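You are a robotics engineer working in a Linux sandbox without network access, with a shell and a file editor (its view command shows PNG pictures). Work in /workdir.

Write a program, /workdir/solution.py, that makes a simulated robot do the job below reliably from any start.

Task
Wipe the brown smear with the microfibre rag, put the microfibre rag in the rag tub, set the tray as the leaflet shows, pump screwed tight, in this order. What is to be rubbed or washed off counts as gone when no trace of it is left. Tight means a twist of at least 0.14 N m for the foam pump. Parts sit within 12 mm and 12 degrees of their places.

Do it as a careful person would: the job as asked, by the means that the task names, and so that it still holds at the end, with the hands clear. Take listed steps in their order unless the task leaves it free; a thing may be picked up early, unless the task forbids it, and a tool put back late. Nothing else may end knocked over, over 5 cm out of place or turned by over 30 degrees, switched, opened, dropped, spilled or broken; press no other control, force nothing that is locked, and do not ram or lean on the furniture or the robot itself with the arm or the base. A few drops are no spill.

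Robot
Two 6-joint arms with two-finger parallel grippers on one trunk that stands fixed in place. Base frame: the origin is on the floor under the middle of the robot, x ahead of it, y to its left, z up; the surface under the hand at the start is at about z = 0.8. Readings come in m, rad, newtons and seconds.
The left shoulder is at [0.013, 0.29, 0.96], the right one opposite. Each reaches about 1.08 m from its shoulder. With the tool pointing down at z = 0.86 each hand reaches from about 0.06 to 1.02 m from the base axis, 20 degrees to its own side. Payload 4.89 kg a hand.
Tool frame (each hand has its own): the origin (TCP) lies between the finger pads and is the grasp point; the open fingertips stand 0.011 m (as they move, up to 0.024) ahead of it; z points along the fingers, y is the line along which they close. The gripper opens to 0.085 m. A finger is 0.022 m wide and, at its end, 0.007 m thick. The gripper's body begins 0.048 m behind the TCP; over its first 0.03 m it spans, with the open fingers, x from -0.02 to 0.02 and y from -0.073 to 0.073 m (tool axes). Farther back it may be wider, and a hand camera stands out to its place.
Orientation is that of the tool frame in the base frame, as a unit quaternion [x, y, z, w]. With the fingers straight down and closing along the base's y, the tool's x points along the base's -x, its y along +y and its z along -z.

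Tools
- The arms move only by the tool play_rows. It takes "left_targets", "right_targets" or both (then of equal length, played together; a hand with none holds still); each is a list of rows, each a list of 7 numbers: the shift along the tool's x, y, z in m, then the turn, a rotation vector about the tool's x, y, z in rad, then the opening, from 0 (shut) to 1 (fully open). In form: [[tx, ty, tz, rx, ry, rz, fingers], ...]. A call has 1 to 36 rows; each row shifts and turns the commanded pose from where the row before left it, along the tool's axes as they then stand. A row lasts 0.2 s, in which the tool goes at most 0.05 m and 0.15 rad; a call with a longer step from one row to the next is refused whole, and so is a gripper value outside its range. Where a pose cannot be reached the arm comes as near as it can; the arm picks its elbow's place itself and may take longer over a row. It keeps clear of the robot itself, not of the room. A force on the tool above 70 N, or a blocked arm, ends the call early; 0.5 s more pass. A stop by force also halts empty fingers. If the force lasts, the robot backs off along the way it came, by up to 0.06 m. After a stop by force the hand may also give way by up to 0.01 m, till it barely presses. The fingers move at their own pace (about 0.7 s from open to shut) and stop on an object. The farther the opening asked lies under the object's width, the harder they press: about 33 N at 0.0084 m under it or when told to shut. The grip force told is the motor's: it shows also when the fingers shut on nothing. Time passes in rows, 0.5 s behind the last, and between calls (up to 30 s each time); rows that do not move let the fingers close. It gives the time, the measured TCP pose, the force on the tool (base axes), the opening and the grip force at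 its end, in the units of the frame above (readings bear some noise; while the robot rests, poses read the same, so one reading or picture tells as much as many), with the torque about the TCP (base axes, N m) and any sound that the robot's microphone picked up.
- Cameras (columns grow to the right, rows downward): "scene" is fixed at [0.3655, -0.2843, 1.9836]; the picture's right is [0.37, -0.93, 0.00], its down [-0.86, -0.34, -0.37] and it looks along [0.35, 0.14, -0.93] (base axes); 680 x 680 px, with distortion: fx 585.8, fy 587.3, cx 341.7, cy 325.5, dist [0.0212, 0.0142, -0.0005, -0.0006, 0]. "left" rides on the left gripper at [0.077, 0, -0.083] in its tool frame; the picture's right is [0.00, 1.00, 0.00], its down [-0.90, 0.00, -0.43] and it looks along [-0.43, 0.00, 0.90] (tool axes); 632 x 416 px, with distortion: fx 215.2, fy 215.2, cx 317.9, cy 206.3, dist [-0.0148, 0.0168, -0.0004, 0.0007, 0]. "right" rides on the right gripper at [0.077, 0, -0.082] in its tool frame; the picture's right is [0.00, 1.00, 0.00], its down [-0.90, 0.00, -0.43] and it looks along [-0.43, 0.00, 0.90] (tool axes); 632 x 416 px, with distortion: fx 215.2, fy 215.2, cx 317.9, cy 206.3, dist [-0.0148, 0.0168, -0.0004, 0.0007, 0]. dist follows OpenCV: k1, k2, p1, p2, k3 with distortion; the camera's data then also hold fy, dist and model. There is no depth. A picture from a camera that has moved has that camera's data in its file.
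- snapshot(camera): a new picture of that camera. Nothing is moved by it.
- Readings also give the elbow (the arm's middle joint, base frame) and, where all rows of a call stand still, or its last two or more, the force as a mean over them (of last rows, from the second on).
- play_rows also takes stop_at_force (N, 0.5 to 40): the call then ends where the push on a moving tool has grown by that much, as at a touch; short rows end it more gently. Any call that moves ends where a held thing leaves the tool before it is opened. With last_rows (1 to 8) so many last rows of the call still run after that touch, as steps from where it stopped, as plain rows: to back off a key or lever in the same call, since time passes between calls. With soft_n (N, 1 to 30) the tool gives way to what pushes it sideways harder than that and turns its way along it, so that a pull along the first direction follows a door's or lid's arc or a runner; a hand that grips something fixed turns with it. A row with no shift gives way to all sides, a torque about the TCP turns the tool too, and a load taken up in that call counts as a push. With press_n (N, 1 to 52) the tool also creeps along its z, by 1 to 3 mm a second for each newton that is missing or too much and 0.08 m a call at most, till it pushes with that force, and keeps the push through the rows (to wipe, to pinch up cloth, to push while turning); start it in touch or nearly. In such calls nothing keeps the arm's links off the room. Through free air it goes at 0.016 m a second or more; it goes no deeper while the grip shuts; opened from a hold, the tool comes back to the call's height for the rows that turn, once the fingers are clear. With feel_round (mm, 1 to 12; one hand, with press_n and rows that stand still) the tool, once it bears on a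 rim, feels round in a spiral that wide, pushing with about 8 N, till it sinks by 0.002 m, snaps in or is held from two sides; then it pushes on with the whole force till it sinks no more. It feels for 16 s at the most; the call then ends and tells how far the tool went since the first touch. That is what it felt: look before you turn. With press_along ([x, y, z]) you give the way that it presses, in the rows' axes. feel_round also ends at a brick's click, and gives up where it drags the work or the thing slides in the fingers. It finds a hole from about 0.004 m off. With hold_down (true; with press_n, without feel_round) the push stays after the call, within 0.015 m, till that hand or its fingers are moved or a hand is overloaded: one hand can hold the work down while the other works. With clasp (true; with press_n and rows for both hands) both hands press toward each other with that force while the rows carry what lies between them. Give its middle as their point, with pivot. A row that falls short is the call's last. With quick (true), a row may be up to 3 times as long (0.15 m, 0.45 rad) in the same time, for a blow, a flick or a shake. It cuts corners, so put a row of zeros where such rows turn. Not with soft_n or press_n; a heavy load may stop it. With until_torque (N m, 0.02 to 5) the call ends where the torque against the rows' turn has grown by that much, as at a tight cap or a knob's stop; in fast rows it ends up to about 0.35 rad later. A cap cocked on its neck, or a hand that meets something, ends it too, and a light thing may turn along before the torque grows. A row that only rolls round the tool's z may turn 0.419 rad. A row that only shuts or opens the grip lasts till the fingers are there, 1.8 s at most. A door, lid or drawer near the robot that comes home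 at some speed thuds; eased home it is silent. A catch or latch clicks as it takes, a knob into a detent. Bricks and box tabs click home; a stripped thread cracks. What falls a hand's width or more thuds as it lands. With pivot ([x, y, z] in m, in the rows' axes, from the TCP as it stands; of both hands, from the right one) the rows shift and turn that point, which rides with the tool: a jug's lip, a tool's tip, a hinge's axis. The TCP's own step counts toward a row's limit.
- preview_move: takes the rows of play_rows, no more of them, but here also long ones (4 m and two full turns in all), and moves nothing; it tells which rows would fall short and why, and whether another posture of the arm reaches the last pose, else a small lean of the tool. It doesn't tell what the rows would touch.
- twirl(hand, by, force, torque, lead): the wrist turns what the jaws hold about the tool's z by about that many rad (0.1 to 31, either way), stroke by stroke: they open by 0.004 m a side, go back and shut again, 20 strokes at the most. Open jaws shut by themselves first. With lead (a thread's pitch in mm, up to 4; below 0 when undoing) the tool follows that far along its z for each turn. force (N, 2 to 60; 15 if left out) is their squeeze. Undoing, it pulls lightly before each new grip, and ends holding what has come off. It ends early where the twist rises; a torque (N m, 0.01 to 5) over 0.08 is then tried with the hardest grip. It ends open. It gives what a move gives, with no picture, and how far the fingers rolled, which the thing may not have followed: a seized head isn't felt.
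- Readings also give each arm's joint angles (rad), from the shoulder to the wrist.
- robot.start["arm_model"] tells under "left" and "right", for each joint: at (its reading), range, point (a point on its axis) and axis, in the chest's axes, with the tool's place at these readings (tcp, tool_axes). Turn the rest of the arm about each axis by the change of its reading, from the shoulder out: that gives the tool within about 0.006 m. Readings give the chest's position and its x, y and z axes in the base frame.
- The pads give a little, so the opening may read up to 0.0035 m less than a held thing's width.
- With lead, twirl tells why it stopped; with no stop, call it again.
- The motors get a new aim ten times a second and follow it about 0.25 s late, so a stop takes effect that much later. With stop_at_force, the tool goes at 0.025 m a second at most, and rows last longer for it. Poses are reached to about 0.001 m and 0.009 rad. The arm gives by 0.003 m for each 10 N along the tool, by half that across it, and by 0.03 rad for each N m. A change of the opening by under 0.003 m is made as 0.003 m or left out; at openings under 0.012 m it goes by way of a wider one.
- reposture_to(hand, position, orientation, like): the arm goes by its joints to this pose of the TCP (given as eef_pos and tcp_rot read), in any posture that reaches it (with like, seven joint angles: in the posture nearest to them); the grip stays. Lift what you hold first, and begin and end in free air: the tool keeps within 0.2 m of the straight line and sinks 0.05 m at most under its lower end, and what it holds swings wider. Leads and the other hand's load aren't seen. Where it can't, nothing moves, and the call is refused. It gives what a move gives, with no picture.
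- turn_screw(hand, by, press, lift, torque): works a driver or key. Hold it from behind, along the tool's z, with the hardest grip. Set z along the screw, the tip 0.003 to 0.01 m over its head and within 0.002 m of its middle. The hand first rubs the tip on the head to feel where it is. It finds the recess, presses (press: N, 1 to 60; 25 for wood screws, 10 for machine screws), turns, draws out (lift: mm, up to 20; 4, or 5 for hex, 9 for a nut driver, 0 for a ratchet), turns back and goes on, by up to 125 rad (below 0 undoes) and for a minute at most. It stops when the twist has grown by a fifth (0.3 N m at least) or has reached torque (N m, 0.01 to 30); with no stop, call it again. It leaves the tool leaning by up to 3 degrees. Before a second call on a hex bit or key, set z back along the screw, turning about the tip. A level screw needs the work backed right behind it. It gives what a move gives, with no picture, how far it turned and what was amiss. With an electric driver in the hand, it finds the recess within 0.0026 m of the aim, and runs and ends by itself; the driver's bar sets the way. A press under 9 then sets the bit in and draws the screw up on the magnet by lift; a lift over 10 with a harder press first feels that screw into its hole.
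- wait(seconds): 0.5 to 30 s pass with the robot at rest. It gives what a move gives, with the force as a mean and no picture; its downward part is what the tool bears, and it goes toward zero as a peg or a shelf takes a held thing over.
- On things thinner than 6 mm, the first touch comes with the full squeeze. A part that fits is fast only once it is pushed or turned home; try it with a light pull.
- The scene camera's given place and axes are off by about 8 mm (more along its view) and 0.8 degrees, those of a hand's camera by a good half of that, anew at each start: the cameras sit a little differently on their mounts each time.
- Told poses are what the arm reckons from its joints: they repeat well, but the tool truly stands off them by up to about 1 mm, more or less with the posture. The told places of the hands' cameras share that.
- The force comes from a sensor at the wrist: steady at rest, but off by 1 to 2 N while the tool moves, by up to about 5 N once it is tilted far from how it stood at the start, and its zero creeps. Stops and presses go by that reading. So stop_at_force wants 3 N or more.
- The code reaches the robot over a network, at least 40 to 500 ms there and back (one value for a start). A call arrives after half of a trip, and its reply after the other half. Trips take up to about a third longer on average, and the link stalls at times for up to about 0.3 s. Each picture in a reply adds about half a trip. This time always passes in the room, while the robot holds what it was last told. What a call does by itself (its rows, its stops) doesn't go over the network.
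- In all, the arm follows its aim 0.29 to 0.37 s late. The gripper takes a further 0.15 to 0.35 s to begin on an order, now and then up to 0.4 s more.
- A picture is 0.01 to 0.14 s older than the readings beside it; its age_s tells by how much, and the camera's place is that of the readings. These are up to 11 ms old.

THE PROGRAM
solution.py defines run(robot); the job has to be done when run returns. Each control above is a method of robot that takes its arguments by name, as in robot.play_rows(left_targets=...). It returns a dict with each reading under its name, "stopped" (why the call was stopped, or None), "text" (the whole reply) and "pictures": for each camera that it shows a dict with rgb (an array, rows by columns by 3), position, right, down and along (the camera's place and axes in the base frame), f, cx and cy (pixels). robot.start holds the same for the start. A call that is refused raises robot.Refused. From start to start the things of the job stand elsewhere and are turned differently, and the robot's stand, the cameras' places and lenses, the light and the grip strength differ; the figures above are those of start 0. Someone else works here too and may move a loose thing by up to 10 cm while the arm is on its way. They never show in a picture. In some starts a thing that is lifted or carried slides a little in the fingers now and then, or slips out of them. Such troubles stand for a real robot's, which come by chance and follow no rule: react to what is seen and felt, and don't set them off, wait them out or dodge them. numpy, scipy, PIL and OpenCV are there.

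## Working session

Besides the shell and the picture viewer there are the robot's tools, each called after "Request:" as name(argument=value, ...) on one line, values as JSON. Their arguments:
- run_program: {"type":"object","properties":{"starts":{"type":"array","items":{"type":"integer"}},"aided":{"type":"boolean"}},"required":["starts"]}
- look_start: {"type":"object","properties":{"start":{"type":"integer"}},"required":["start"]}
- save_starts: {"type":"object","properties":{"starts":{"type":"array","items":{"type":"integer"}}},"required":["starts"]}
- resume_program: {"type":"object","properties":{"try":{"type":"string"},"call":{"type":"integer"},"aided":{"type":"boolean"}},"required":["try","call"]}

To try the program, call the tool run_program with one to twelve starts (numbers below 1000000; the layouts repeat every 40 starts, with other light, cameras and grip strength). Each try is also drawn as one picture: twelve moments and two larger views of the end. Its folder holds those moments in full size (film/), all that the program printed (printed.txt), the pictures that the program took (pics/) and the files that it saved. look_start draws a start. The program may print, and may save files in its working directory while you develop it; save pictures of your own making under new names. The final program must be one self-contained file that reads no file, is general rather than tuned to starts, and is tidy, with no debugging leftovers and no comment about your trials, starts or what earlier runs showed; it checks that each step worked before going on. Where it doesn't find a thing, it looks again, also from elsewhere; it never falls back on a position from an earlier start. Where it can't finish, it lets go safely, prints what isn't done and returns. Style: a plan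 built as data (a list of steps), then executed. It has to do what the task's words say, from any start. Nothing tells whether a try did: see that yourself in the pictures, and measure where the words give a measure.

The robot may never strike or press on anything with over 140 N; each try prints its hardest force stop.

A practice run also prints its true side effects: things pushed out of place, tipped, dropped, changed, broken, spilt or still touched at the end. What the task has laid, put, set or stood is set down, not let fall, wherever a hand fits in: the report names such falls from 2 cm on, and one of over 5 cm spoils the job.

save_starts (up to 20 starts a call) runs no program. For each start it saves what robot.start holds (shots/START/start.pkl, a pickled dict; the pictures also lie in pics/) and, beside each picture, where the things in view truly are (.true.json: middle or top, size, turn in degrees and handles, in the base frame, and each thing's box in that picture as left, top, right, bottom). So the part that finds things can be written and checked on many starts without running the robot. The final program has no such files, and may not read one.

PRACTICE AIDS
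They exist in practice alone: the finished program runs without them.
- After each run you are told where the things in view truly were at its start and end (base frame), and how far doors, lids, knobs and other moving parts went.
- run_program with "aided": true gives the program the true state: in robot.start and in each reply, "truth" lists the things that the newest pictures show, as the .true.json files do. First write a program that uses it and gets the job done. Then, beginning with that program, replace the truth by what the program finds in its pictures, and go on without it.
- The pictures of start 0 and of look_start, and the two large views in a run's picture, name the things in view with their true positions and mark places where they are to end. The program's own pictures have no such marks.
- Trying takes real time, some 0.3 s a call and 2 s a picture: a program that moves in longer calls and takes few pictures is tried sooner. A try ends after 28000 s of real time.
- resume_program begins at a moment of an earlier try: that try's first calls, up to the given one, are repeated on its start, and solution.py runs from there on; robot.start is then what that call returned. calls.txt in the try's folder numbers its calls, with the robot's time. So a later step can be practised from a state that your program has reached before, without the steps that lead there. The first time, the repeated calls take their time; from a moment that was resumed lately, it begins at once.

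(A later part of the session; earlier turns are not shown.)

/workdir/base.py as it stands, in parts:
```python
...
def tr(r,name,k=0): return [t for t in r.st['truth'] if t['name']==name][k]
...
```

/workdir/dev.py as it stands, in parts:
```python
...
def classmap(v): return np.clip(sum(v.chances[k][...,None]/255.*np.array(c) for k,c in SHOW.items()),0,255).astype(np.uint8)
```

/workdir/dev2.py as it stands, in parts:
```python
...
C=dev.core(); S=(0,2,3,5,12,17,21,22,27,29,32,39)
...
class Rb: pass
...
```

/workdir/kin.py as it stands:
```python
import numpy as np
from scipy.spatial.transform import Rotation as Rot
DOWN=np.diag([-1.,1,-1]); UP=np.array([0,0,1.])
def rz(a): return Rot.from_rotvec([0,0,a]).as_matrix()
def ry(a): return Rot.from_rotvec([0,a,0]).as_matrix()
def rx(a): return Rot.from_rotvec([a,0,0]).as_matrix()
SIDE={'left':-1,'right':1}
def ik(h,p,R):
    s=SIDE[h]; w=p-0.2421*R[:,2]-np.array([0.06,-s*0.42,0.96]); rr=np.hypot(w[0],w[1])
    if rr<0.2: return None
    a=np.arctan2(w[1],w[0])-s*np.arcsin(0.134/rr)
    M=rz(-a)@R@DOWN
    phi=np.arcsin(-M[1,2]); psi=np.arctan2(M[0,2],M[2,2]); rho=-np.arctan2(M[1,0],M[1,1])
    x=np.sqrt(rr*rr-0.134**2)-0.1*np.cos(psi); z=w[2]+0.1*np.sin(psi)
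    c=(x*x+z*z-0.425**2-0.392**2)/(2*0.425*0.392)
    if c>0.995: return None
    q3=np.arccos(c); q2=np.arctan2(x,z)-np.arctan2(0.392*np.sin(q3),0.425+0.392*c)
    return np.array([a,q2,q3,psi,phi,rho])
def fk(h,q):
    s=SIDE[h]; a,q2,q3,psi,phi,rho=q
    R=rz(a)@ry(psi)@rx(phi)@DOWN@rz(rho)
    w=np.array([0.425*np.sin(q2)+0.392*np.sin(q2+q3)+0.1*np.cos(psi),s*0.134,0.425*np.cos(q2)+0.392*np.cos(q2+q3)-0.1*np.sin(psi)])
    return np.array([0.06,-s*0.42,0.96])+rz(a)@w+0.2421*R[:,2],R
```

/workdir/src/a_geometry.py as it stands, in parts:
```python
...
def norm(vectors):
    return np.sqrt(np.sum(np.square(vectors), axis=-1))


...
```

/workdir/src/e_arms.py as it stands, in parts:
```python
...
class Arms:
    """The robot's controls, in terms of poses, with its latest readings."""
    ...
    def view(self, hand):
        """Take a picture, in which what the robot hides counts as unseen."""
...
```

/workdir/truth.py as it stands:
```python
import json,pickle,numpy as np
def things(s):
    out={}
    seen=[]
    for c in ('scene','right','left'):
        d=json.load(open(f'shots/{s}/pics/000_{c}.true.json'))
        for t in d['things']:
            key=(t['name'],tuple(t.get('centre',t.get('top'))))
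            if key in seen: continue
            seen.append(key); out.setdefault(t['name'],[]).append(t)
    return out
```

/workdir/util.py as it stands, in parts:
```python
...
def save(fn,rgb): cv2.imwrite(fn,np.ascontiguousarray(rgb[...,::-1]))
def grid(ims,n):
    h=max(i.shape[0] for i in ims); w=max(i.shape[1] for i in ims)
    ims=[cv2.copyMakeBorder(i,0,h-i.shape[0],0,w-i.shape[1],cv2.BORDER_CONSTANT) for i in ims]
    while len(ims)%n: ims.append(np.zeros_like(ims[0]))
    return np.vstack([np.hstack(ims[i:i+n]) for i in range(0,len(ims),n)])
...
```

View /workdir/start0/pics/000_scene.png

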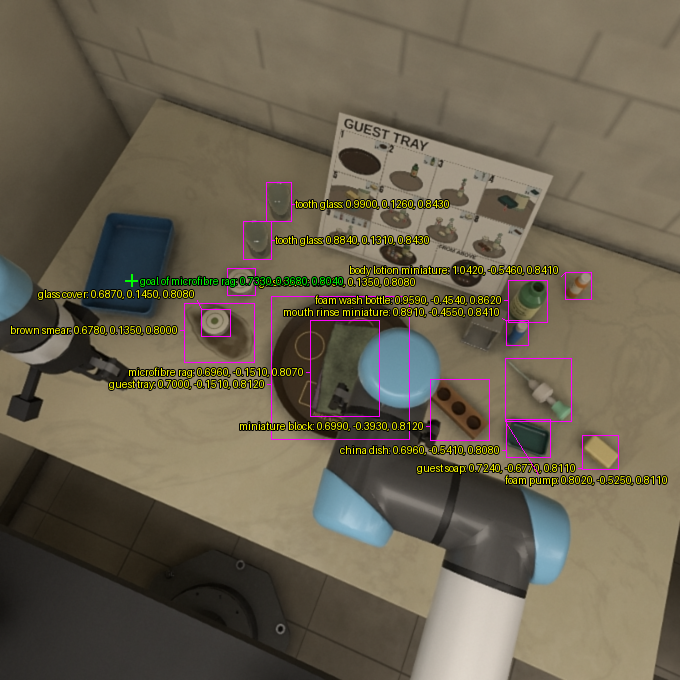

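```bash
cd /workdir && ls runs/005_start0 runs/006_start0 runs/010_start0; for r in 005 006 010; do echo == $r; cut -c1-260 runs/${r}_start0/printed.txt | head -50; done; python -c "
import truth
t=truth.things(0)
for k in ('brown smear','microfibre rag','tub'): print(t[k])
"
```

```text
runs/005_start0:
calls.txt
film
film.png
pics
printed.txt
rag0.pkl
rag1.pkl
rag2.pkl
rag2s.pkl
rag3.pkl
rag3s.pkl
rag4s.pkl
rag5.pkl
rag5s.pkl
solution.py

runs/006_start0:
bot0.pkl
bot1.pkl
bot2.pkl
calls.txt
clean.pkl
film
film.png
pics
printed.txt
solution.py
tub0.pkl
tub1.pkl

runs/010_start0:
calls.txt
film
film.png
pics
printed.txt
solution.py
two.pkl
twol.pkl
twor.pkl
== 005
 t 7.3 left [0.6866, 0.1447, 0.8231] F [-0.2, -0.1, 0.5] T [0.03, -0.05, -0.02] w 0.0852 0.1
cover t 8.7 left [0.6867, 0.1448, 0.8229] F [-0.1, 0.0, 0.4] T [0.01, -0.02, -0.02] w 0.0568 4.4
stopped stopped in row 2 (left hand): the force on the tool changed by as much as was asked; the commanded pose now lies on the row's line, as far along as the tool got
 t 14.5 left [0.4506, 0.2498, 0.8206] F [-0.1, -0.1, 0.3] T [0.03, -0.03, 0.01] w 0.0568 4.4
    stopped in row 2 (left hand): the force on the tool changed by as much as was asked; the commanded pose now lies on the row's line, as far along as the tool got ["stopped in row 2 (left hand): the force on the tool changed by as much as was asked; the comm
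 t 21.6 left [0.7928, 0.1355, 0.824] F [-0.7, -0.3, 0.6] T [0.04, -0.1, -0.02] w 0.0852 0.0
cover t 22.9 left [0.7929, 0.1356, 0.8236] F [-0.6, -0.1, 0.5] T [0.02, -0.11, -0.02] w 0.058 7.2
stopped stopped in row 2 (left hand): the force on the tool changed by as much as was asked; the commanded pose now lies on the row's line, as far along as the tool got
 t 29.3 left [0.4493, 0.3503, 0.8226] F [-0.2, -0.3, 0.3] T [0.06, -0.05, -0.02] w 0.058 7.2
    stopped in row 2 (left hand): the force on the tool changed by as much as was asked; the commanded pose now lies on the row's line, as far along as the tool got ["stopped in row 2 (left hand): the force on the tool changed by as much as was asked; the comm
stopped stopped in row 1 (left hand): the force on the tool changed by as much as was asked; the commanded pose now lies on the row's line, as far along as the tool got
touch t 39.4 left [0.6965, -0.1508, 0.8271] F [-0.5, 0.1, 1.7] T [0.03, -0.05, 0.01] w 0.0597 0.5
    stopped in row 1 (left hand): the force on the tool changed by as much as was asked; the commanded pose now lies on the row's line, as far along as the tool got ["stopped in row 1 (left hand): the force on the tool changed by as much as was asked; the comm
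pinch t 43.9 left [0.6971, -0.1517, 0.8332] F [0.5, -1.5, 5.9] T [-0.01, -0.07, -0.04] w 0.0071 26.1
    None []
lift t 45.6 left [0.6955, -0.1498, 0.9768] F [-0.7, -0.3, -0.8] T [0.06, -0.12, -0.05] w 0.0068 25.9
{'name': 'microfibre rag', 'centre': [0.698, -0.149, 0.934], 'corners': [[0.764, -0.176, 0.9], [0.73, -0.109, 0.897], [0.658, -0.108, 0.887], [0.644, -0.199, 0.908]], 'top_z': 0.977, 'own_corners': [[0.658, -0.108, 0.887], [0.655, -0.114, 0.903], [0.73, -0.109
stopped stopped in row 2 (left hand): the force on the tool changed by as much as was asked; the commanded pose now lies on the row's line, as far along as the tool got
touch t 51.4 left [0.6783, 0.0997, 0.8338] F [-0.3, 0.1, 2.4] T [0.04, -0.07, -0.04] w 0.0068 25.0
    stopped in row 2 (left hand): the force on the tool changed by as much as was asked; the commanded pose now lies on the row's line, as far along as the tool got ["stopped in row 2 (left hand): the force on the tool changed by as much as was asked; the comm
wipe t 58.7 left [0.6789, 0.0618, 0.8295] F [-0.6, 2.8, 8.6] T [0.04, -0.04, -0.02] w 0.0068 26.1
    None []
{'name': 'brown smear', 'centre': [0.678, 0.135, 0.8], 'size': [0.17, 0.105, 0.001], 'yaw': -90.0, 'tilt': 0, 'foot_top_z': [0.8, 0.801]} {'name': 'microfibre rag', 'centre': [0.502, 0.063, 0.937], 'corners': [[0.559, 0.031, 0.894], [0.555, 0.102, 0.913], [0.4
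101.24518489837646
== 006
{'name': 'microfibre rag', 'centre': [0.734, 0.381, 0.817], 'corners': [[0.82, 0.355, 0.805], [0.783, 0.443, 0.807], [0.692, 0.419, 0.826], [0.66, 0.341, 0.806]], 'top_z': 0.851, 'own_corners': [[0.704, 0.429, 0.805], [0.695, 0.421, 0.809], [0.783, 0.443, 0.80
t 21.234801292419434
bottle t 85.2 right [0.9585, -0.4539, 0.8853] F [-0.3, -0.2, -0.4] T [-0.02, -0.06, 0.03] w 0.0541 32.7
stopped stopped in row 1 (right hand): the force on the tool changed by as much as was asked; the commanded pose now lies on the row's line, as far along as the tool got
set t 93.2 right [0.7913, -0.1497, 0.89] F [-0.2, 0.1, -1.6] T [0.0, -0.03, 0.02] w 0.0536 32.4
{'name': 'foam wash bottle', 'centre': [0.792, -0.15, 0.866], 'size': [0.054, 0.054, 0.125], 'yaw': -124.0, 'tilt': 0, 'foot_top_z': [0.804, 0.929]}
t 34.79128098487854
== 010
back t 274.0 right [0.7948, -0.1469, 0.9563] F [0.6, -0.9, 0.1] T [0.12, 0.1, 0.0] w 0.0852 0.1
    L [-0.7, -0.2, 0.1] [-0.01, -0.03, 0.05] rho -0.75 pump -37.0 [0.821, 0.986] bottle [0.795, -0.147, 0.866] -84.0 0
    None []
 t 277.6 left [0.791, -0.1431, 0.8604] F [-1.6, 2.4, -1.7] T [-0.45, -0.17, 0.06] w 0.0852 0.0
[ 0.7912 -0.143   0.8614]
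 t 279.8 left [0.7911, -0.1429, 0.8609] F [-1.0, 1.5, -1.1] T [-0.41, -0.13, 0.0] w 0.0541 32.1
held t 279.8 right [0.7954, -0.1479, 0.957] F [1.2, -2.1, 1.7] T [0.06, 0.12, 0.03] w 0.086 0.1
    L [-1.0, 1.5, -1.1] [-0.41, -0.13, 0.0] rho -0.752 pump -37.0 [0.821, 0.986] bottle [0.794, -0.148, 0.866] -85.0 0
grip t 283.2 right [0.7939, -0.1464, 0.944] F [4.7, -0.3, 2.2] T [0.08, 0.02, -0.02] w 0.0367 32.5
    L [-4.5, -0.1, -1.3] [-0.07, -0.28, 0.07] rho -0.754 pump -37.0 [0.821, 0.987] bottle [0.794, -0.148, 0.867] -85.0 0
every row is in reach
every row is in reach
    None []
more t 286.0 right [0.7943, -0.1463, 0.9439] F [3.6, -0.8, 3.5] T [-0.03, -0.13, 0.66] w 0.0367 31.9
    L [-3.2, -0.6, -0.8] [-0.06, -0.01, -0.57] rho -0.67 pump -38.0 [0.821, 0.986] bottle [0.793, -0.148, 0.867] -86.0 0
    None []
more t 287.9 right [0.7947, -0.1463, 0.944] F [2.9, -0.9, 4.0] T [0.09, -0.09, 0.46] w 0.0364 31.1
    L [-3.5, 0.1, -1.0] [-0.13, -0.08, -0.41] rho -0.563 pump -38.0 [0.821, 0.987] bottle [0.793, -0.148, 0.867] -85.0 0
    None []
more t 289.8 right [0.7947, -0.1462, 0.944] F [3.2, -1.9, 4.4] T [0.06, -0.03, 0.69] w 0.0364 29.8
    L [-3.7, 0.2, -1.0] [-0.19, -0.07, -0.6] rho -0.469 pump -38.0 [0.821, 0.987] bottle [0.793, -0.148, 0.867] -86.0 0
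    None []
more t 291.8 right [0.7951, -0.1462, 0.9441] F [4.4, -2.5, 2.9] T [-0.01, -0.18, 0.85] w 0.0364 31.8
    L [-5.0, 1.9, -1.0] [-0.21, -0.02, -0.82] rho -0.377 pump -40.0 [0.821, 0.987] bottle [0.793, -0.148, 0.867] -88.0 0
    None []
more t 293.7 right [0.795, -0.1468, 0.944] F [4.5, -2.3, 3.2] T [-0.13, -0.16, 0.77] w 0.0367 32.0
    L [-4.7, 2.2, -0.8] [-0.11, -0.05, -0.76] rho -0.28 pump -40.0 [0.821, 0.987] bottle [0.793, -0.148, 0.867] -88.0 0
    None []
more t 295.6 right [0.7952, -0.1469, 0.9438] F [4.4, -3.2, 3.5] T [-0.05, -0.1, 0.65] w 0.0367 32.4
    L [-4.7, 2.5, -1.0] [-0.2, -0.04, -0.6] rho -0.173 pump -40.0 [0.821, 0.987] bottle [0.794, -0.148, 0.867] -88.0 0
    None []
more t 297.5 right [0.7941, -0.1473, 0.9436] F [2.4, -3.6, 4.5] T [-0.11, 0.09, 0.86] w 0.0367 32.5
    L [-4.3, 2.6, -1.1] [-0.11, -0.12, -0.77] rho -0.079 pump -41.0 [0.821, 0.987] bottle [0.794, -0.148, 0.867] -88.0 1
    None []
more t 299.4 right [0.7937, -0.147, 0.9436] F [3.0, -2.2, 4.5] T [-0.05, 0.3, 0.33] w 0.0367 33.0
    L [-4.1, 0.9, -0.9] [-0.08, -0.17, -0.28] rho 0.037 pump -47.0 [0.821, 0.987] bottle [0.793, -0.147, 0.867] -94.0 0
    None []
more t 301.4 right [0.7932, -0.1462, 0.9435] F [1.9, 1.0, 1.9] T [0.12, 0.19, 0.4] w 0.0367 32.0
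    L [-1.2, -1.7, 0.0] [-0.01, -0.32, -0.39] rho 0.135 pump -53.0 [0.821, 0.986] bottle [0.793, -0.146, 0.866] -100.0 0
    None []
more t 303.3 right [0.7933, -0.1462, 0.9435] F [0.6, -1.0, 2.6] T [0.24, 0.31, 0.92] w 0.0367 32.9
    L [-1.9, 0.9, -1.2] [-0.3, 0.03, -0.84] rho 0.222 pump -57.0 [0.821, 0.986] bottle [0.793, -0.146, 0.867] -105.0 0
    None []
more t 305.2 right [0.7934, -0.1474, 0.9436] F [1.6, -2.4, 5.1] T [0.06, 0.23, 1.07] w 0.0372 33.1
    L [-2.7, 2.0, -1.0] [-0.11, 0.01, -1.02] rho 0.312 pump -62.0 [0.821, 0.987] bottle [0.793, -0.147, 0.867] -109.0 1
    None []
more t 307.1 right [0.794, -0.148, 0.944] F [2.8, -2.8, 4.2] T [-0.07, 0.07, 0.51] w 0.0372 33.1
    L [-4.6, 2.7, -1.2] [-0.14, -0.03, -0.43] rho 0.436 pump -68.0 [0.821, 0.987] bottle [0.794, -0.149, 0.867] -116.0 1
    None []
more t 309.1 right [0.7936, -0.1472, 0.944] F [1.4, -1.3, 4.8] T [-0.03, 0.11, 0.36] w 0.0372 32.9
[{'name': 'brown smear', 'centre': [0.678, 0.135, 0.8], 'size': [0.17, 0.105, 0.001], 'yaw': -90.0, 'tilt': 0, 'foot_top_z': [0.8, 0.801], 'box': [184, 303, 254, 362]}]
[{'name': 'microfibre rag', 'centre': [0.696, -0.151, 0.807], 'corners': [[0.805, -0.185, 0.806], [0.786, -0.089, 0.805], [0.589, -0.116, 0.805], [0.605, -0.214, 0.805]], 'top_z': 0.815, 'own_corners': [[0.589, -0.116, 0.805], [0.586, -0.128, 0.808], [0.782, -0.091, 0.807], [0.786, -0.089, 0.805]], 'lies_open': 0.53, 'box': [310, 320, 379, 416]}]
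[{'name': 'tub', 'top': [0.733, 0.368, 0.804], 'size': [0.134, 0.214], 'yaw': -75.0}]
```

```bash
cd /workdir && python -c "
import truth,numpy as np
for s in range(40):
    t=truth.things(s); r=t['microfibre rag'][0]; tr=t['guest tray'][0]; sm=t['brown smear'][0]; tb=t['tub'][0]
    print(s,'tray',tr['centre'][:2],tr['yaw'],'rag',np.round(np.array(r['centre'][:2])-tr['centre'][:2],3),r['yaw'],'smear',sm['centre'][:2],'tub',tb['top'][:2],tb['yaw'])
"
```

```text
Traceback (most recent call last):
  File "<string>", line 5, in <module>
    print(s,'tray',tr['centre'][:2],tr['yaw'],'rag',np.round(np.array(r['centre'][:2])-tr['centre'][:2],3),r['yaw'],'smear',sm['centre'][:2],'tub',tb['top'][:2],tb['yaw'])
                                                                                                           ~^^^^^^^
KeyError: 'yaw'
```

```bash
cd /workdir && python -c "
import truth,numpy as np
for s in range(40):
    t=truth.things(s); r=t['microfibre rag'][0]; tr=t['guest tray'][0]; sm=t['brown smear'][0]; tb=t['tub'][0]
    c=np.array(r['corners'])[:,:2]; e=c-np.roll(c,1,0); e=e[np.argmax(np.linalg.norm(e,axis=1))]
    print(s,'tray',tr['centre'][:2],tr['yaw'],'rag',np.round(np.array(r['centre'][:2])-tr['centre'][:2],3),round(np.degrees(np.arctan(e[1]/e[0]))),'smear',sm['centre'][:2],'tub',tb['top'][:2],tb['yaw'])
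"; sed -n '/^def run/,$p' runs/005_start0/solution.py;  sed -n '/^def run/,$p' runs/010_start0/solution.py; sed -n '/^def run/,$p' runs/009_start0/solution.py
```

```text
0 tray [0.7, -0.151] -89.0 rag [-0.004  0.   ] 8 smear [0.678, 0.135] tub [0.733, 0.368] -75.0
1 tray [0.668, -0.097] -90.0 rag [-0.004  0.   ] 7 smear [0.578, 0.185] tub [0.729, 0.362] -89.0
2 tray [0.613, -0.137] -93.0 rag [-0.004  0.   ] 4 smear [0.628, 0.185] tub [0.65, 0.436] -58.0
3 tray [0.635, 0.086] -102.0 rag [-0.004  0.001] -6 smear [0.678, 0.285] tub [0.724, 0.477] -89.0
4 tray [0.644, -0.087] -93.0 rag [-0.004  0.001] 4 smear [0.578, 0.185] tub [0.64, 0.397] -92.0
5 tray [0.556, -0.109] -88.0 rag [-0.004  0.   ] 9 smear [0.578, 0.185] tub [0.742, 0.39] -98.0
6 tray [0.81, -0.016] -83.0 rag [-0.004  0.   ] 13 smear [0.728, 0.285] tub [0.826, 0.439] -95.0
7 tray [0.583, 0.014] -91.0 rag [-0.004  0.   ] 5 smear [0.578, 0.285] tub [0.64, 0.533] -78.0
8 tray [0.699, -0.138] -87.0 rag [-0.004  0.   ] 10 smear [0.628, 0.135] tub [0.677, 0.371] -72.0
9 tray [0.603, -0.103] -88.0 rag [-0.004  0.   ] 8 smear [0.628, 0.185] tub [0.694, 0.392] -92.0
10 tray [0.724, -0.014] -92.0 rag [-0.004  0.   ] 4 smear [0.628, 0.285] tub [0.687, 0.418] -86.0
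11 tray [0.668, -0.104] -97.0 rag [-0.004  0.001] 0 smear [0.578, 0.185] tub [0.767, 0.387] -90.0
12 tray [0.636, -0.044] -91.0 rag [-0.004  0.   ] 5 smear [0.578, 0.235] tub [0.61, 0.461] -119.0
13 tray [0.633, -0.11] -90.0 rag [-0.004  0.   ] 7 smear [0.678, 0.185] tub [0.867, 0.355] -78.0
14 tray [0.66, -0.104] -93.0 rag [-0.004  0.001] 4 smear [0.578, 0.185] tub [0.588, 0.433] -72.0
15 tray [0.592, -0.125] -93.0 rag [-0.004  0.   ] 3 smear [0.578, 0.135] tub [0.596, 0.351] -113.0
16 tray [0.701, -0.034] -82.0 rag [-0.004 -0.001] 14 smear [0.678, 0.235] tub [0.814, 0.457] -118.0
17 tray [0.616, -0.152] -94.0 rag [-0.003  0.   ] 2 smear [0.578, 0.135] tub [0.74, 0.361] -56.0
18 tray [0.713, -0.05] -90.0 rag [-0.004  0.   ] 7 smear [0.628, 0.235] tub [0.675, 0.418] -105.0
19 tray [0.713, -0.1] -90.0 rag [-0.004  0.   ] 7 smear [0.628, 0.185] tub [0.826, 0.301] -93.0
20 tray [0.703, -0.16] -88.0 rag [-0.004  0.   ] 9 smear [0.628, 0.135] tub [0.787, 0.359] -106.0
21 tray [0.663, -0.11] -89.0 rag [-0.004  0.   ] 7 smear [0.578, 0.185] tub [0.552, 0.368] -124.0
22 tray [0.703, -0.032] -84.0 rag [-0.004 -0.001] 13 smear [0.678, 0.235] tub [0.655, 0.451] -78.0
23 tray [0.738, -0.148] -97.0 rag [-0.004  0.   ] 0 smear [0.678, 0.135] tub [0.711, 0.354] -105.0
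24 tray [0.629, -0.185] -92.0 rag [-0.004  0.   ] 4 smear [0.578, 0.085] tub [0.688, 0.309] -104.0
25 tray [0.761, -0.116] -88.0 rag [-0.004  0.   ] 8 smear [0.678, 0.185] tub [0.772, 0.395] -99.0
26 tray [0.758, -0.026] -95.0 rag [-0.004  0.   ] 2 smear [0.678, 0.235] tub [0.712, 0.468] -63.0
27 tray [0.535, -0.206] -89.0 rag [-0.004  0.   ] 8 smear [0.578, 0.085] tub [0.716, 0.306] -73.0
28 tray [0.759, -0.213] -88.0 rag [-0.004  0.   ] 9 smear [0.678, 0.085] tub [0.73, 0.307] -76.0
29 tray [0.716, -0.068] -92.0 rag [-0.004  0.001] 5 smear [0.628, 0.185] tub [0.626, 0.303] -83.0
30 tray [0.716, -0.081] -91.0 rag [-0.004  0.   ] 6 smear [0.628, 0.185] tub [0.61, 0.399] -96.0
31 tray [0.671, -0.04] -88.0 rag [-0.004  0.   ] 9 smear [0.578, 0.235] tub [0.599, 0.465] -106.0
32 tray [0.783, -0.037] -88.0 rag [-0.004  0.   ] 9 smear [0.728, 0.235] tub [0.761, 0.469] -57.0
33 tray [0.728, -0.216] -91.0 rag [-0.004  0.   ] 6 smear [0.678, 0.085] tub [0.831, 0.294] -91.0
34 tray [0.776, -0.12] -88.0 rag [-0.004  0.   ] 9 smear [0.678, 0.185] tub [0.702, 0.428] -98.0
35 tray [0.692, -0.146] -91.0 rag [-0.004  0.   ] 5 smear [0.678, 0.135] tub [0.694, 0.323] -54.0
36 tray [0.709, -0.001] -87.0 rag [-0.004  0.   ] 10 smear [0.628, 0.285] tub [0.846, 0.475] -94.0
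37 tray [0.712, -0.166] -85.0 rag [-0.004  0.   ] 12 smear [0.678, 0.135] tub [0.816, 0.367] -86.0
38 tray [0.69, -0.152] -102.0 rag [-0.004  0.001] -6 smear [0.678, 0.135] tub [0.701, 0.383] -97.0
39 tray [0.725, -0.097] -91.0 rag [-0.004  0.   ] 5 smear [0.678, 0.185] tub [0.877, 0.381] -86.0
def run(robot):
    r=R(robot); t0=time.time()
    jgo(r,'right',[0.45,-0.5,1.15],tool())
    L='left'
    for src,dst in (([0.687,0.145],[0.45,0.25]),([0.793,0.135],[0.45,0.35])):
        jgo(r,L,[*src,0.9],tool()); r.go(L,[*src,0.823]); r.say(L)
        r.grip(L,0.055); r.say(L,'cover'); r.go(L,[*src,0.86]); r.go(L,[*dst,0.86]); o=r.go(L,[*dst,0.815],stop_at_force=4); r.say(L); tail(o)
        r.grip(L,0.075); r.go(L,[*dst,0.9]); r.open[L]=1
    r.open[L]=0.7
    jgo(r,L,[0.696,-0.151,0.9],tool(0)); r.snap(L,'rag0')
    r.go(L,[0.696,-0.151,0.835]); o=r.go(L,[0.696,-0.151,0.80],stop_at_force=4); r.say(L,'touch'); tail(o)
    r.open[L]=0
    o=r.upd(robot.play_rows(left_targets=[[0,0,0,0,0,0,0.7]]*2+[[0,0,0,0,0,0,0]]*8,press_n=5)); r.say(L,'pinch'); tail(o); r.snap(L,'rag1')
    r.go(L,[0.696,-0.151,0.98]); r.say(L,'lift'); r.snap(L,'rag2'); r.snap('scene','rag2s'); print(tr(r,'microfibre rag'))
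    r.go(L,[0.678,0.10,0.98]); r.go(L,[0.678,0.10,0.85]);o=r.go(L,[0.678,0.10,0.80],stop_at_force=4); r.say(L,'touch'); tail(o); r.snap(L,'rag3'); r.snap('scene','rag3s')
    z=r.pose(L)[0][2]
    o=r.path(L,[([0.678,y,z],None) for y in (0.22,0.06,0.22,0.06)],step=0.02,press_n=8); r.say(L,'wipe'); tail(o)
    r.snap('scene','rag4s')
    r.go(L,[0.678,0.06,0.98]); r.go(L,[0.5,0.06,0.98]); r.snap(L,'rag5'); r.snap('scene','rag5s'); print(tr(r,'brown smear'),tr(r,'microfibre rag'))
    print(time.time()-t0)
def run(robot):
    r=R(robot); t0=time.time(); L='left'; H='right'; r.open[H]=0
    def rep(tag):
        r.snap('scene'); a,b=tr(r,'foam pump'),tr(r,'foam wash bottle'); r.say(H,tag); print('    L',r.st['left_contact_force'],r.st['left_ft_torque'],'rho',round(ik(H,*r.pose(H))[5],3),'pump',a['yaw'],a['foot_top_z'],'bottle',b['centre'],b['yaw'],b['tilt'])
        return a,b
    r.grip(H,0.085); r.go(H,r.pose(H)[0]+[0,0,0.03]); p,Q=r.pose(H)
    Q=Q@rz(-np.pi); p[:2]=[0.794,-0.147]
    jgo(r,H,p,Q); a,b=rep('back')
    QL=tool(-55,55); c=np.array([0.794,-0.147,0.858])-0.006*QL[:,2]
    jgo(r,L,c-0.09*QL[:,2],QL); o=r.go(L,c); tail(o); r.say(L); print(c); r.grip(L,0); r.say(L); rep('held')
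    p[2]=0.943; r.go(H,p); r.grip(H,0); rep('grip'); r.snap('scene','two'); r.snap(L,'twol'); r.snap(H,'twor')
    print(robot.preview_move(right_targets=[[0,0,0,0,0,0.3,0]]*12)['text'])
    print(robot.preview_move(right_targets=[[0,0,0,0,0,-0.3,0]]*7)['text'])
    for k in range(14):
        o=r.upd(robot.play_rows(right_targets=[[0,0,0,0,0,0.05,0]]*2+[[0,0,0,0,0,0,0]]*3)); tail(o); rep('more')
    print('t',time.time()-t0)
def run(robot):
    r=R(robot); t0=time.time(); L='left'; H='right'
    def rep(tag):
        r.snap(L); a,b=tr(r,'foam pump'),tr(r,'foam wash bottle'); r.say(H,tag); print('    rho',round(ik(H,*r.pose(H))[5],3),'pump',a['centre'],a['yaw'],a['tilt'],a['foot_top_z'],'bottle',b['centre'],b['yaw'],b['tilt'])
        return a,b
    for k in range(3):
        r.grip(H,0.06); r.go(H,r.pose(H)[0]+[0,0,0.085]); a,b=rep('up')
        yaw=a['yaw']-90
        opts=[tool(yaw),tool(yaw+180)]; c=np.array([*b['centre'][:2],a['foot_top_z'][1]-0.044])
        Q=min(opts,key=lambda Q: ik(H,c,Q)[5] if ik(H,c,Q)[5]>-3 else 9)
        jgo(r,H,c+[0,0,0.085],Q); r.go(H,c); r.grip(H,0); rep('grip')
        while ik(H,*r.pose(H))[5]<2.0:
            o=r.upd(robot.play_rows(right_targets=[[0,0,0,0,0,0,0]]*3+[[0,0,0,0,0,0.15,0]]*6+[[0,0,0,0,0,0,0]]*3,press_n=20,until_torque=0.25)); tail(o); rep('turn')
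            if o['stopped']: break
        if o['stopped']: break
    for k in range(4):
        o=r.upd(robot.play_rows(right_targets=[[0,0,0,0,0,0,0]]*3+[[0,0,0,0,0,0.03,0]]*3+[[0,0,0,0,0,0,0]]*3,press_n=30)); tail(o); rep('more')
    r.snap(L,'s1')
    print('t',time.time()-t0)
```

```bash
cd /workdir && ls runs/011_start0 runs/012_start0 runs/012_start0/pics; cat crop.py mont.py show.py; cut -c1-200 runs/012_start0/printed.txt | head -40
```

```text
runs/011_start0:
block0.pkl
block1.pkl
block2.pkl
calls.txt
cover0.pkl
cover1.pkl
cover2.pkl
film
film.png
glass0.pkl
glass1.pkl
glass2.pkl
miniature0.pkl
miniature1.pkl
miniature2.pkl
pics
printed.txt
solution.py
top.pkl

runs/012_start0:
block0.pkl
block1.pkl
block2.pkl
calls.txt
cover0.pkl
cover1.pkl
cover2.pkl
dish0.pkl
dish1.pkl
dish2.pkl
film
film.png
glass0.pkl
glass1.pkl
glass2.pkl
miniature0.pkl
miniature1.pkl
miniature2.pkl
pics
printed.txt
soap0.pkl
soap1.pkl
soap2.pkl
solution.py
top.pkl

runs/012_start0/pics:
245_scene.json
245_scene.png
255_left.json
255_left.png
259_left.json
259_left.png
263_left.json
263_left.png
269_scene.json
269_scene.png
272_left.json
272_left.png
276_left.json
276_left.png
280_left.json
280_left.png
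286_scene.json
286_scene.png
290_right.json
290_right.png
294_right.json
294_right.png
299_right.json
299_right.png
304_scene.json
304_scene.png
307_right.json
307_right.png
311_right.json
311_right.png
315_right.json
315_right.png
321_scene.json
321_scene.png
324_right.json
324_right.png
328_right.json
328_right.png
332_right.json
332_right.png
338_scene.json
338_scene.png
341_right.json
341_right.png
345_right.json
345_right.png
349_right.json
349_right.png
355_scene.json
355_scene.png
357_right.json
357_right.png
import sys
from util import *
def crop(fn,P,size,out=300):
    c=ld(fn)['cam']; uv=project(c,P); d=(np.array(P)-c['position'])@np.array(c['along']); h=size*c['f']/d/2
    M=np.array([[2*h/out,0,uv[0]-h],[0,2*h/out,uv[1]-h]])
    im=cv2.warpAffine(bright(c['rgb']),M,(out,out),flags=cv2.INTER_CUBIC|cv2.WARP_INVERSE_MAP)
    return np.ascontiguousarray(im[::-1,::-1])
import sys
from util import *
names=sys.argv[1].split(','); starts=sys.argv[2].split(','); n=int(sys.argv[3]); pre=sys.argv[4] if len(sys.argv)>4 else '013'
ims=[]
for s in starts:
    for nm in names:
        im=ld(f'runs/{pre}_start{s}/{nm}.pkl')['cam']['rgb'][:300].copy()
        cv2.putText(im,f'{s} {nm}',(5,20),0,0.6,(255,255,0),2); ims.append(im)
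save('v/a.png',grid(ims,n))
import sys
from util import *
def ld(fn): return pickle.load(open(fn,'rb'))
def bright(im):
    return np.clip(im*(230/np.percentile(im,99)),0,255).astype(np.uint8)
if __name__=='__main__':
    d=sys.argv[1]; sc=float(sys.argv[2]); n=int(sys.argv[3])
    ims=[]
    for nm in sys.argv[4:]:
        im=bright(ld(f'{d}/{nm}.pkl')['cam']['rgb'])
        im=cv2.resize(im,None,fx=sc,fy=sc,interpolation=cv2.INTER_CUBIC)
        cv2.putText(im,nm,(5,20),0,0.6,(255,255,0),2); ims.append(im)
    save('v/a.png',grid(ims,n))
tooth glass t 331.8 left [0.8843, 0.1309, 0.8674] F [-0.1, -0.4, 0.3] T [0.11, -0.05, 0.02] w 0.0496 10.4
stopped stopped in row 1 (left hand): the force on the tool changed by as much as was asked; the commanded pose now lies on the row's line, as far along as the tool got
set t 341.5 left [0.719, -0.0562, 0.8713] F [-0.6, -0.8, 1.2] T [0.12, -0.04, 0.01] w 0.0496 11.0
   want [ 0.718 -0.056  0.872]
   tooth glass [([0.718, -0.056, 0.847], -58.0, 0), ([0.99, 0.126, 0.843], 9.0, 0)]
glass cover t 353.7 left [0.4512, 0.2503, 0.8221] F [-0.5, 0.0, 0.0] T [0.03, -0.07, -0.02] w 0.0568 10.3
stopped stopped in row 2 (left hand): the force on the tool changed by as much as was asked; the commanded pose now lies on the row's line, as far along as the tool got
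set t 363.8 left [0.7204, -0.0544, 0.9098] F [-0.1, 0.0, 0.3] T [0.03, -0.02, -0.01] w 0.0568 10.5
   want [ 0.7205 -0.055   0.897 ]
   glass cover [([0.45, 0.35, 0.808], -66.0, 0), ([0.721, -0.054, 0.892], -146.0, 20)]
miniature block t 381.8 right [0.6985, -0.3935, 0.8229] F [0.4, -0.3, 0.1] T [0.04, 0.07, 0.0] w 0.042 32.4
stopped stopped in row 1 (right hand): the force on the tool changed by as much as was asked; the commanded pose now lies on the row's line, as far along as the tool got
set t 391.7 right [0.6182, -0.1518, 0.827] F [0.6, -0.6, 1.1] T [0.07, 0.08, 0.01] w 0.042 32.3
   want [ 0.618 -0.152  0.827]
   miniature block [([0.618, -0.151, 0.816], -89.0, 0)]
face gel miniature t 405.5 right [0.5215, -0.4057, 0.8805] F [0.9, -0.3, 0.1] T [0.05, 0.12, 0.0] w 0.0269 33.1
stopped stopped in row 1 (right hand): the force on the tool changed by as much as was asked; the commanded pose now lies on the row's line, as far along as the tool got
set t 414.4 right [0.6204, -0.1909, 0.8893] F [1.0, -0.5, 1.8] T [0.08, 0.06, 0.01] w 0.0269 33.0
   want [ 0.62  -0.191  0.888]
   face gel miniature [([0.621, -0.191, 0.85], 45.0, 0)]
china dish t 426.2 right [0.6959, -0.5408, 0.8165] F [1.2, -0.9, -0.1] T [0.12, 0.15, 0.03] w 0.078 26.3
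stopped stopped in row 2 (right hand): the force on the tool changed by as much as was asked; the commanded pose now lies on the row's line, as far along as the tool got
set t 437.4 right [0.6997, -0.15, 0.8205] F [1.1, 0.1, 1.2] T [-0.03, 0.17, 0.02] w 0.078 25.7
   want [ 0.7  -0.15  0.82]
   china dish [([0.7, -0.15, 0.812], 91.0, 0)]
guest soap t 451.3 right [0.7234, -0.6766, 0.829] F [0.9, -1.2, 2.5] T [0.18, 0.11, 0.01] w 0.06 19.6
stopped stopped in row 1 (right hand): the force on the tool changed by as much as was asked; the commanded pose now lies on the row's line, as far along as the tool got
set t 462.9 right [0.7009, -0.1503, 0.8386] F [1.0, -0.1, 1.5] T [0.03, 0.2, 0.0] w 0.06 19.2
   want [ 0.7   -0.15   0.836]
   guest soap [([0.701, -0.15, 0.819], 92.0, 0)]
t 213.44395756721497
```

```bash
cd /workdir && cat >> dev2.py <<'E'
def oldviews(d,names,cams=None):
    out=[]; cams={} if cams is None else cams
    for n in names:
        e=ld(f'{d}/{n}.pkl'); st=e['st']
        h=min(('left','right'),key=lambda h:np.linalg.norm(np.array(st[h+'_eef_pos'])-e['cam']['position']))
        r=Rb(); r.start=st; r.snapshot=lambda camera:dict(pictures={camera:e['cam']})
        A=C.Arms(r); A.cameras=cams; v=A.view(h); v.name=n; v.hand=h; v.truth=e.get('truth'); out.append(v)
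    return out
def rgb(v): return np.clip(v.colour**.7*170,0,255).astype(np.uint8)
E
cat > t8.py <<'E'
from dev2 import *
cams={}; oldviews('runs/013_start0',['L0','R0'],cams)
vs=oldviews('runs/012_start0',['glass1','glass2','cover0','cover1','cover2'],cams)
save('v/a.png',grid([im for v in vs for im in (rgb(v)[:330,116:516],dev.classmap(v)[:330,116:516])],4))
E
python t8.py
```

```text
(no output)
```

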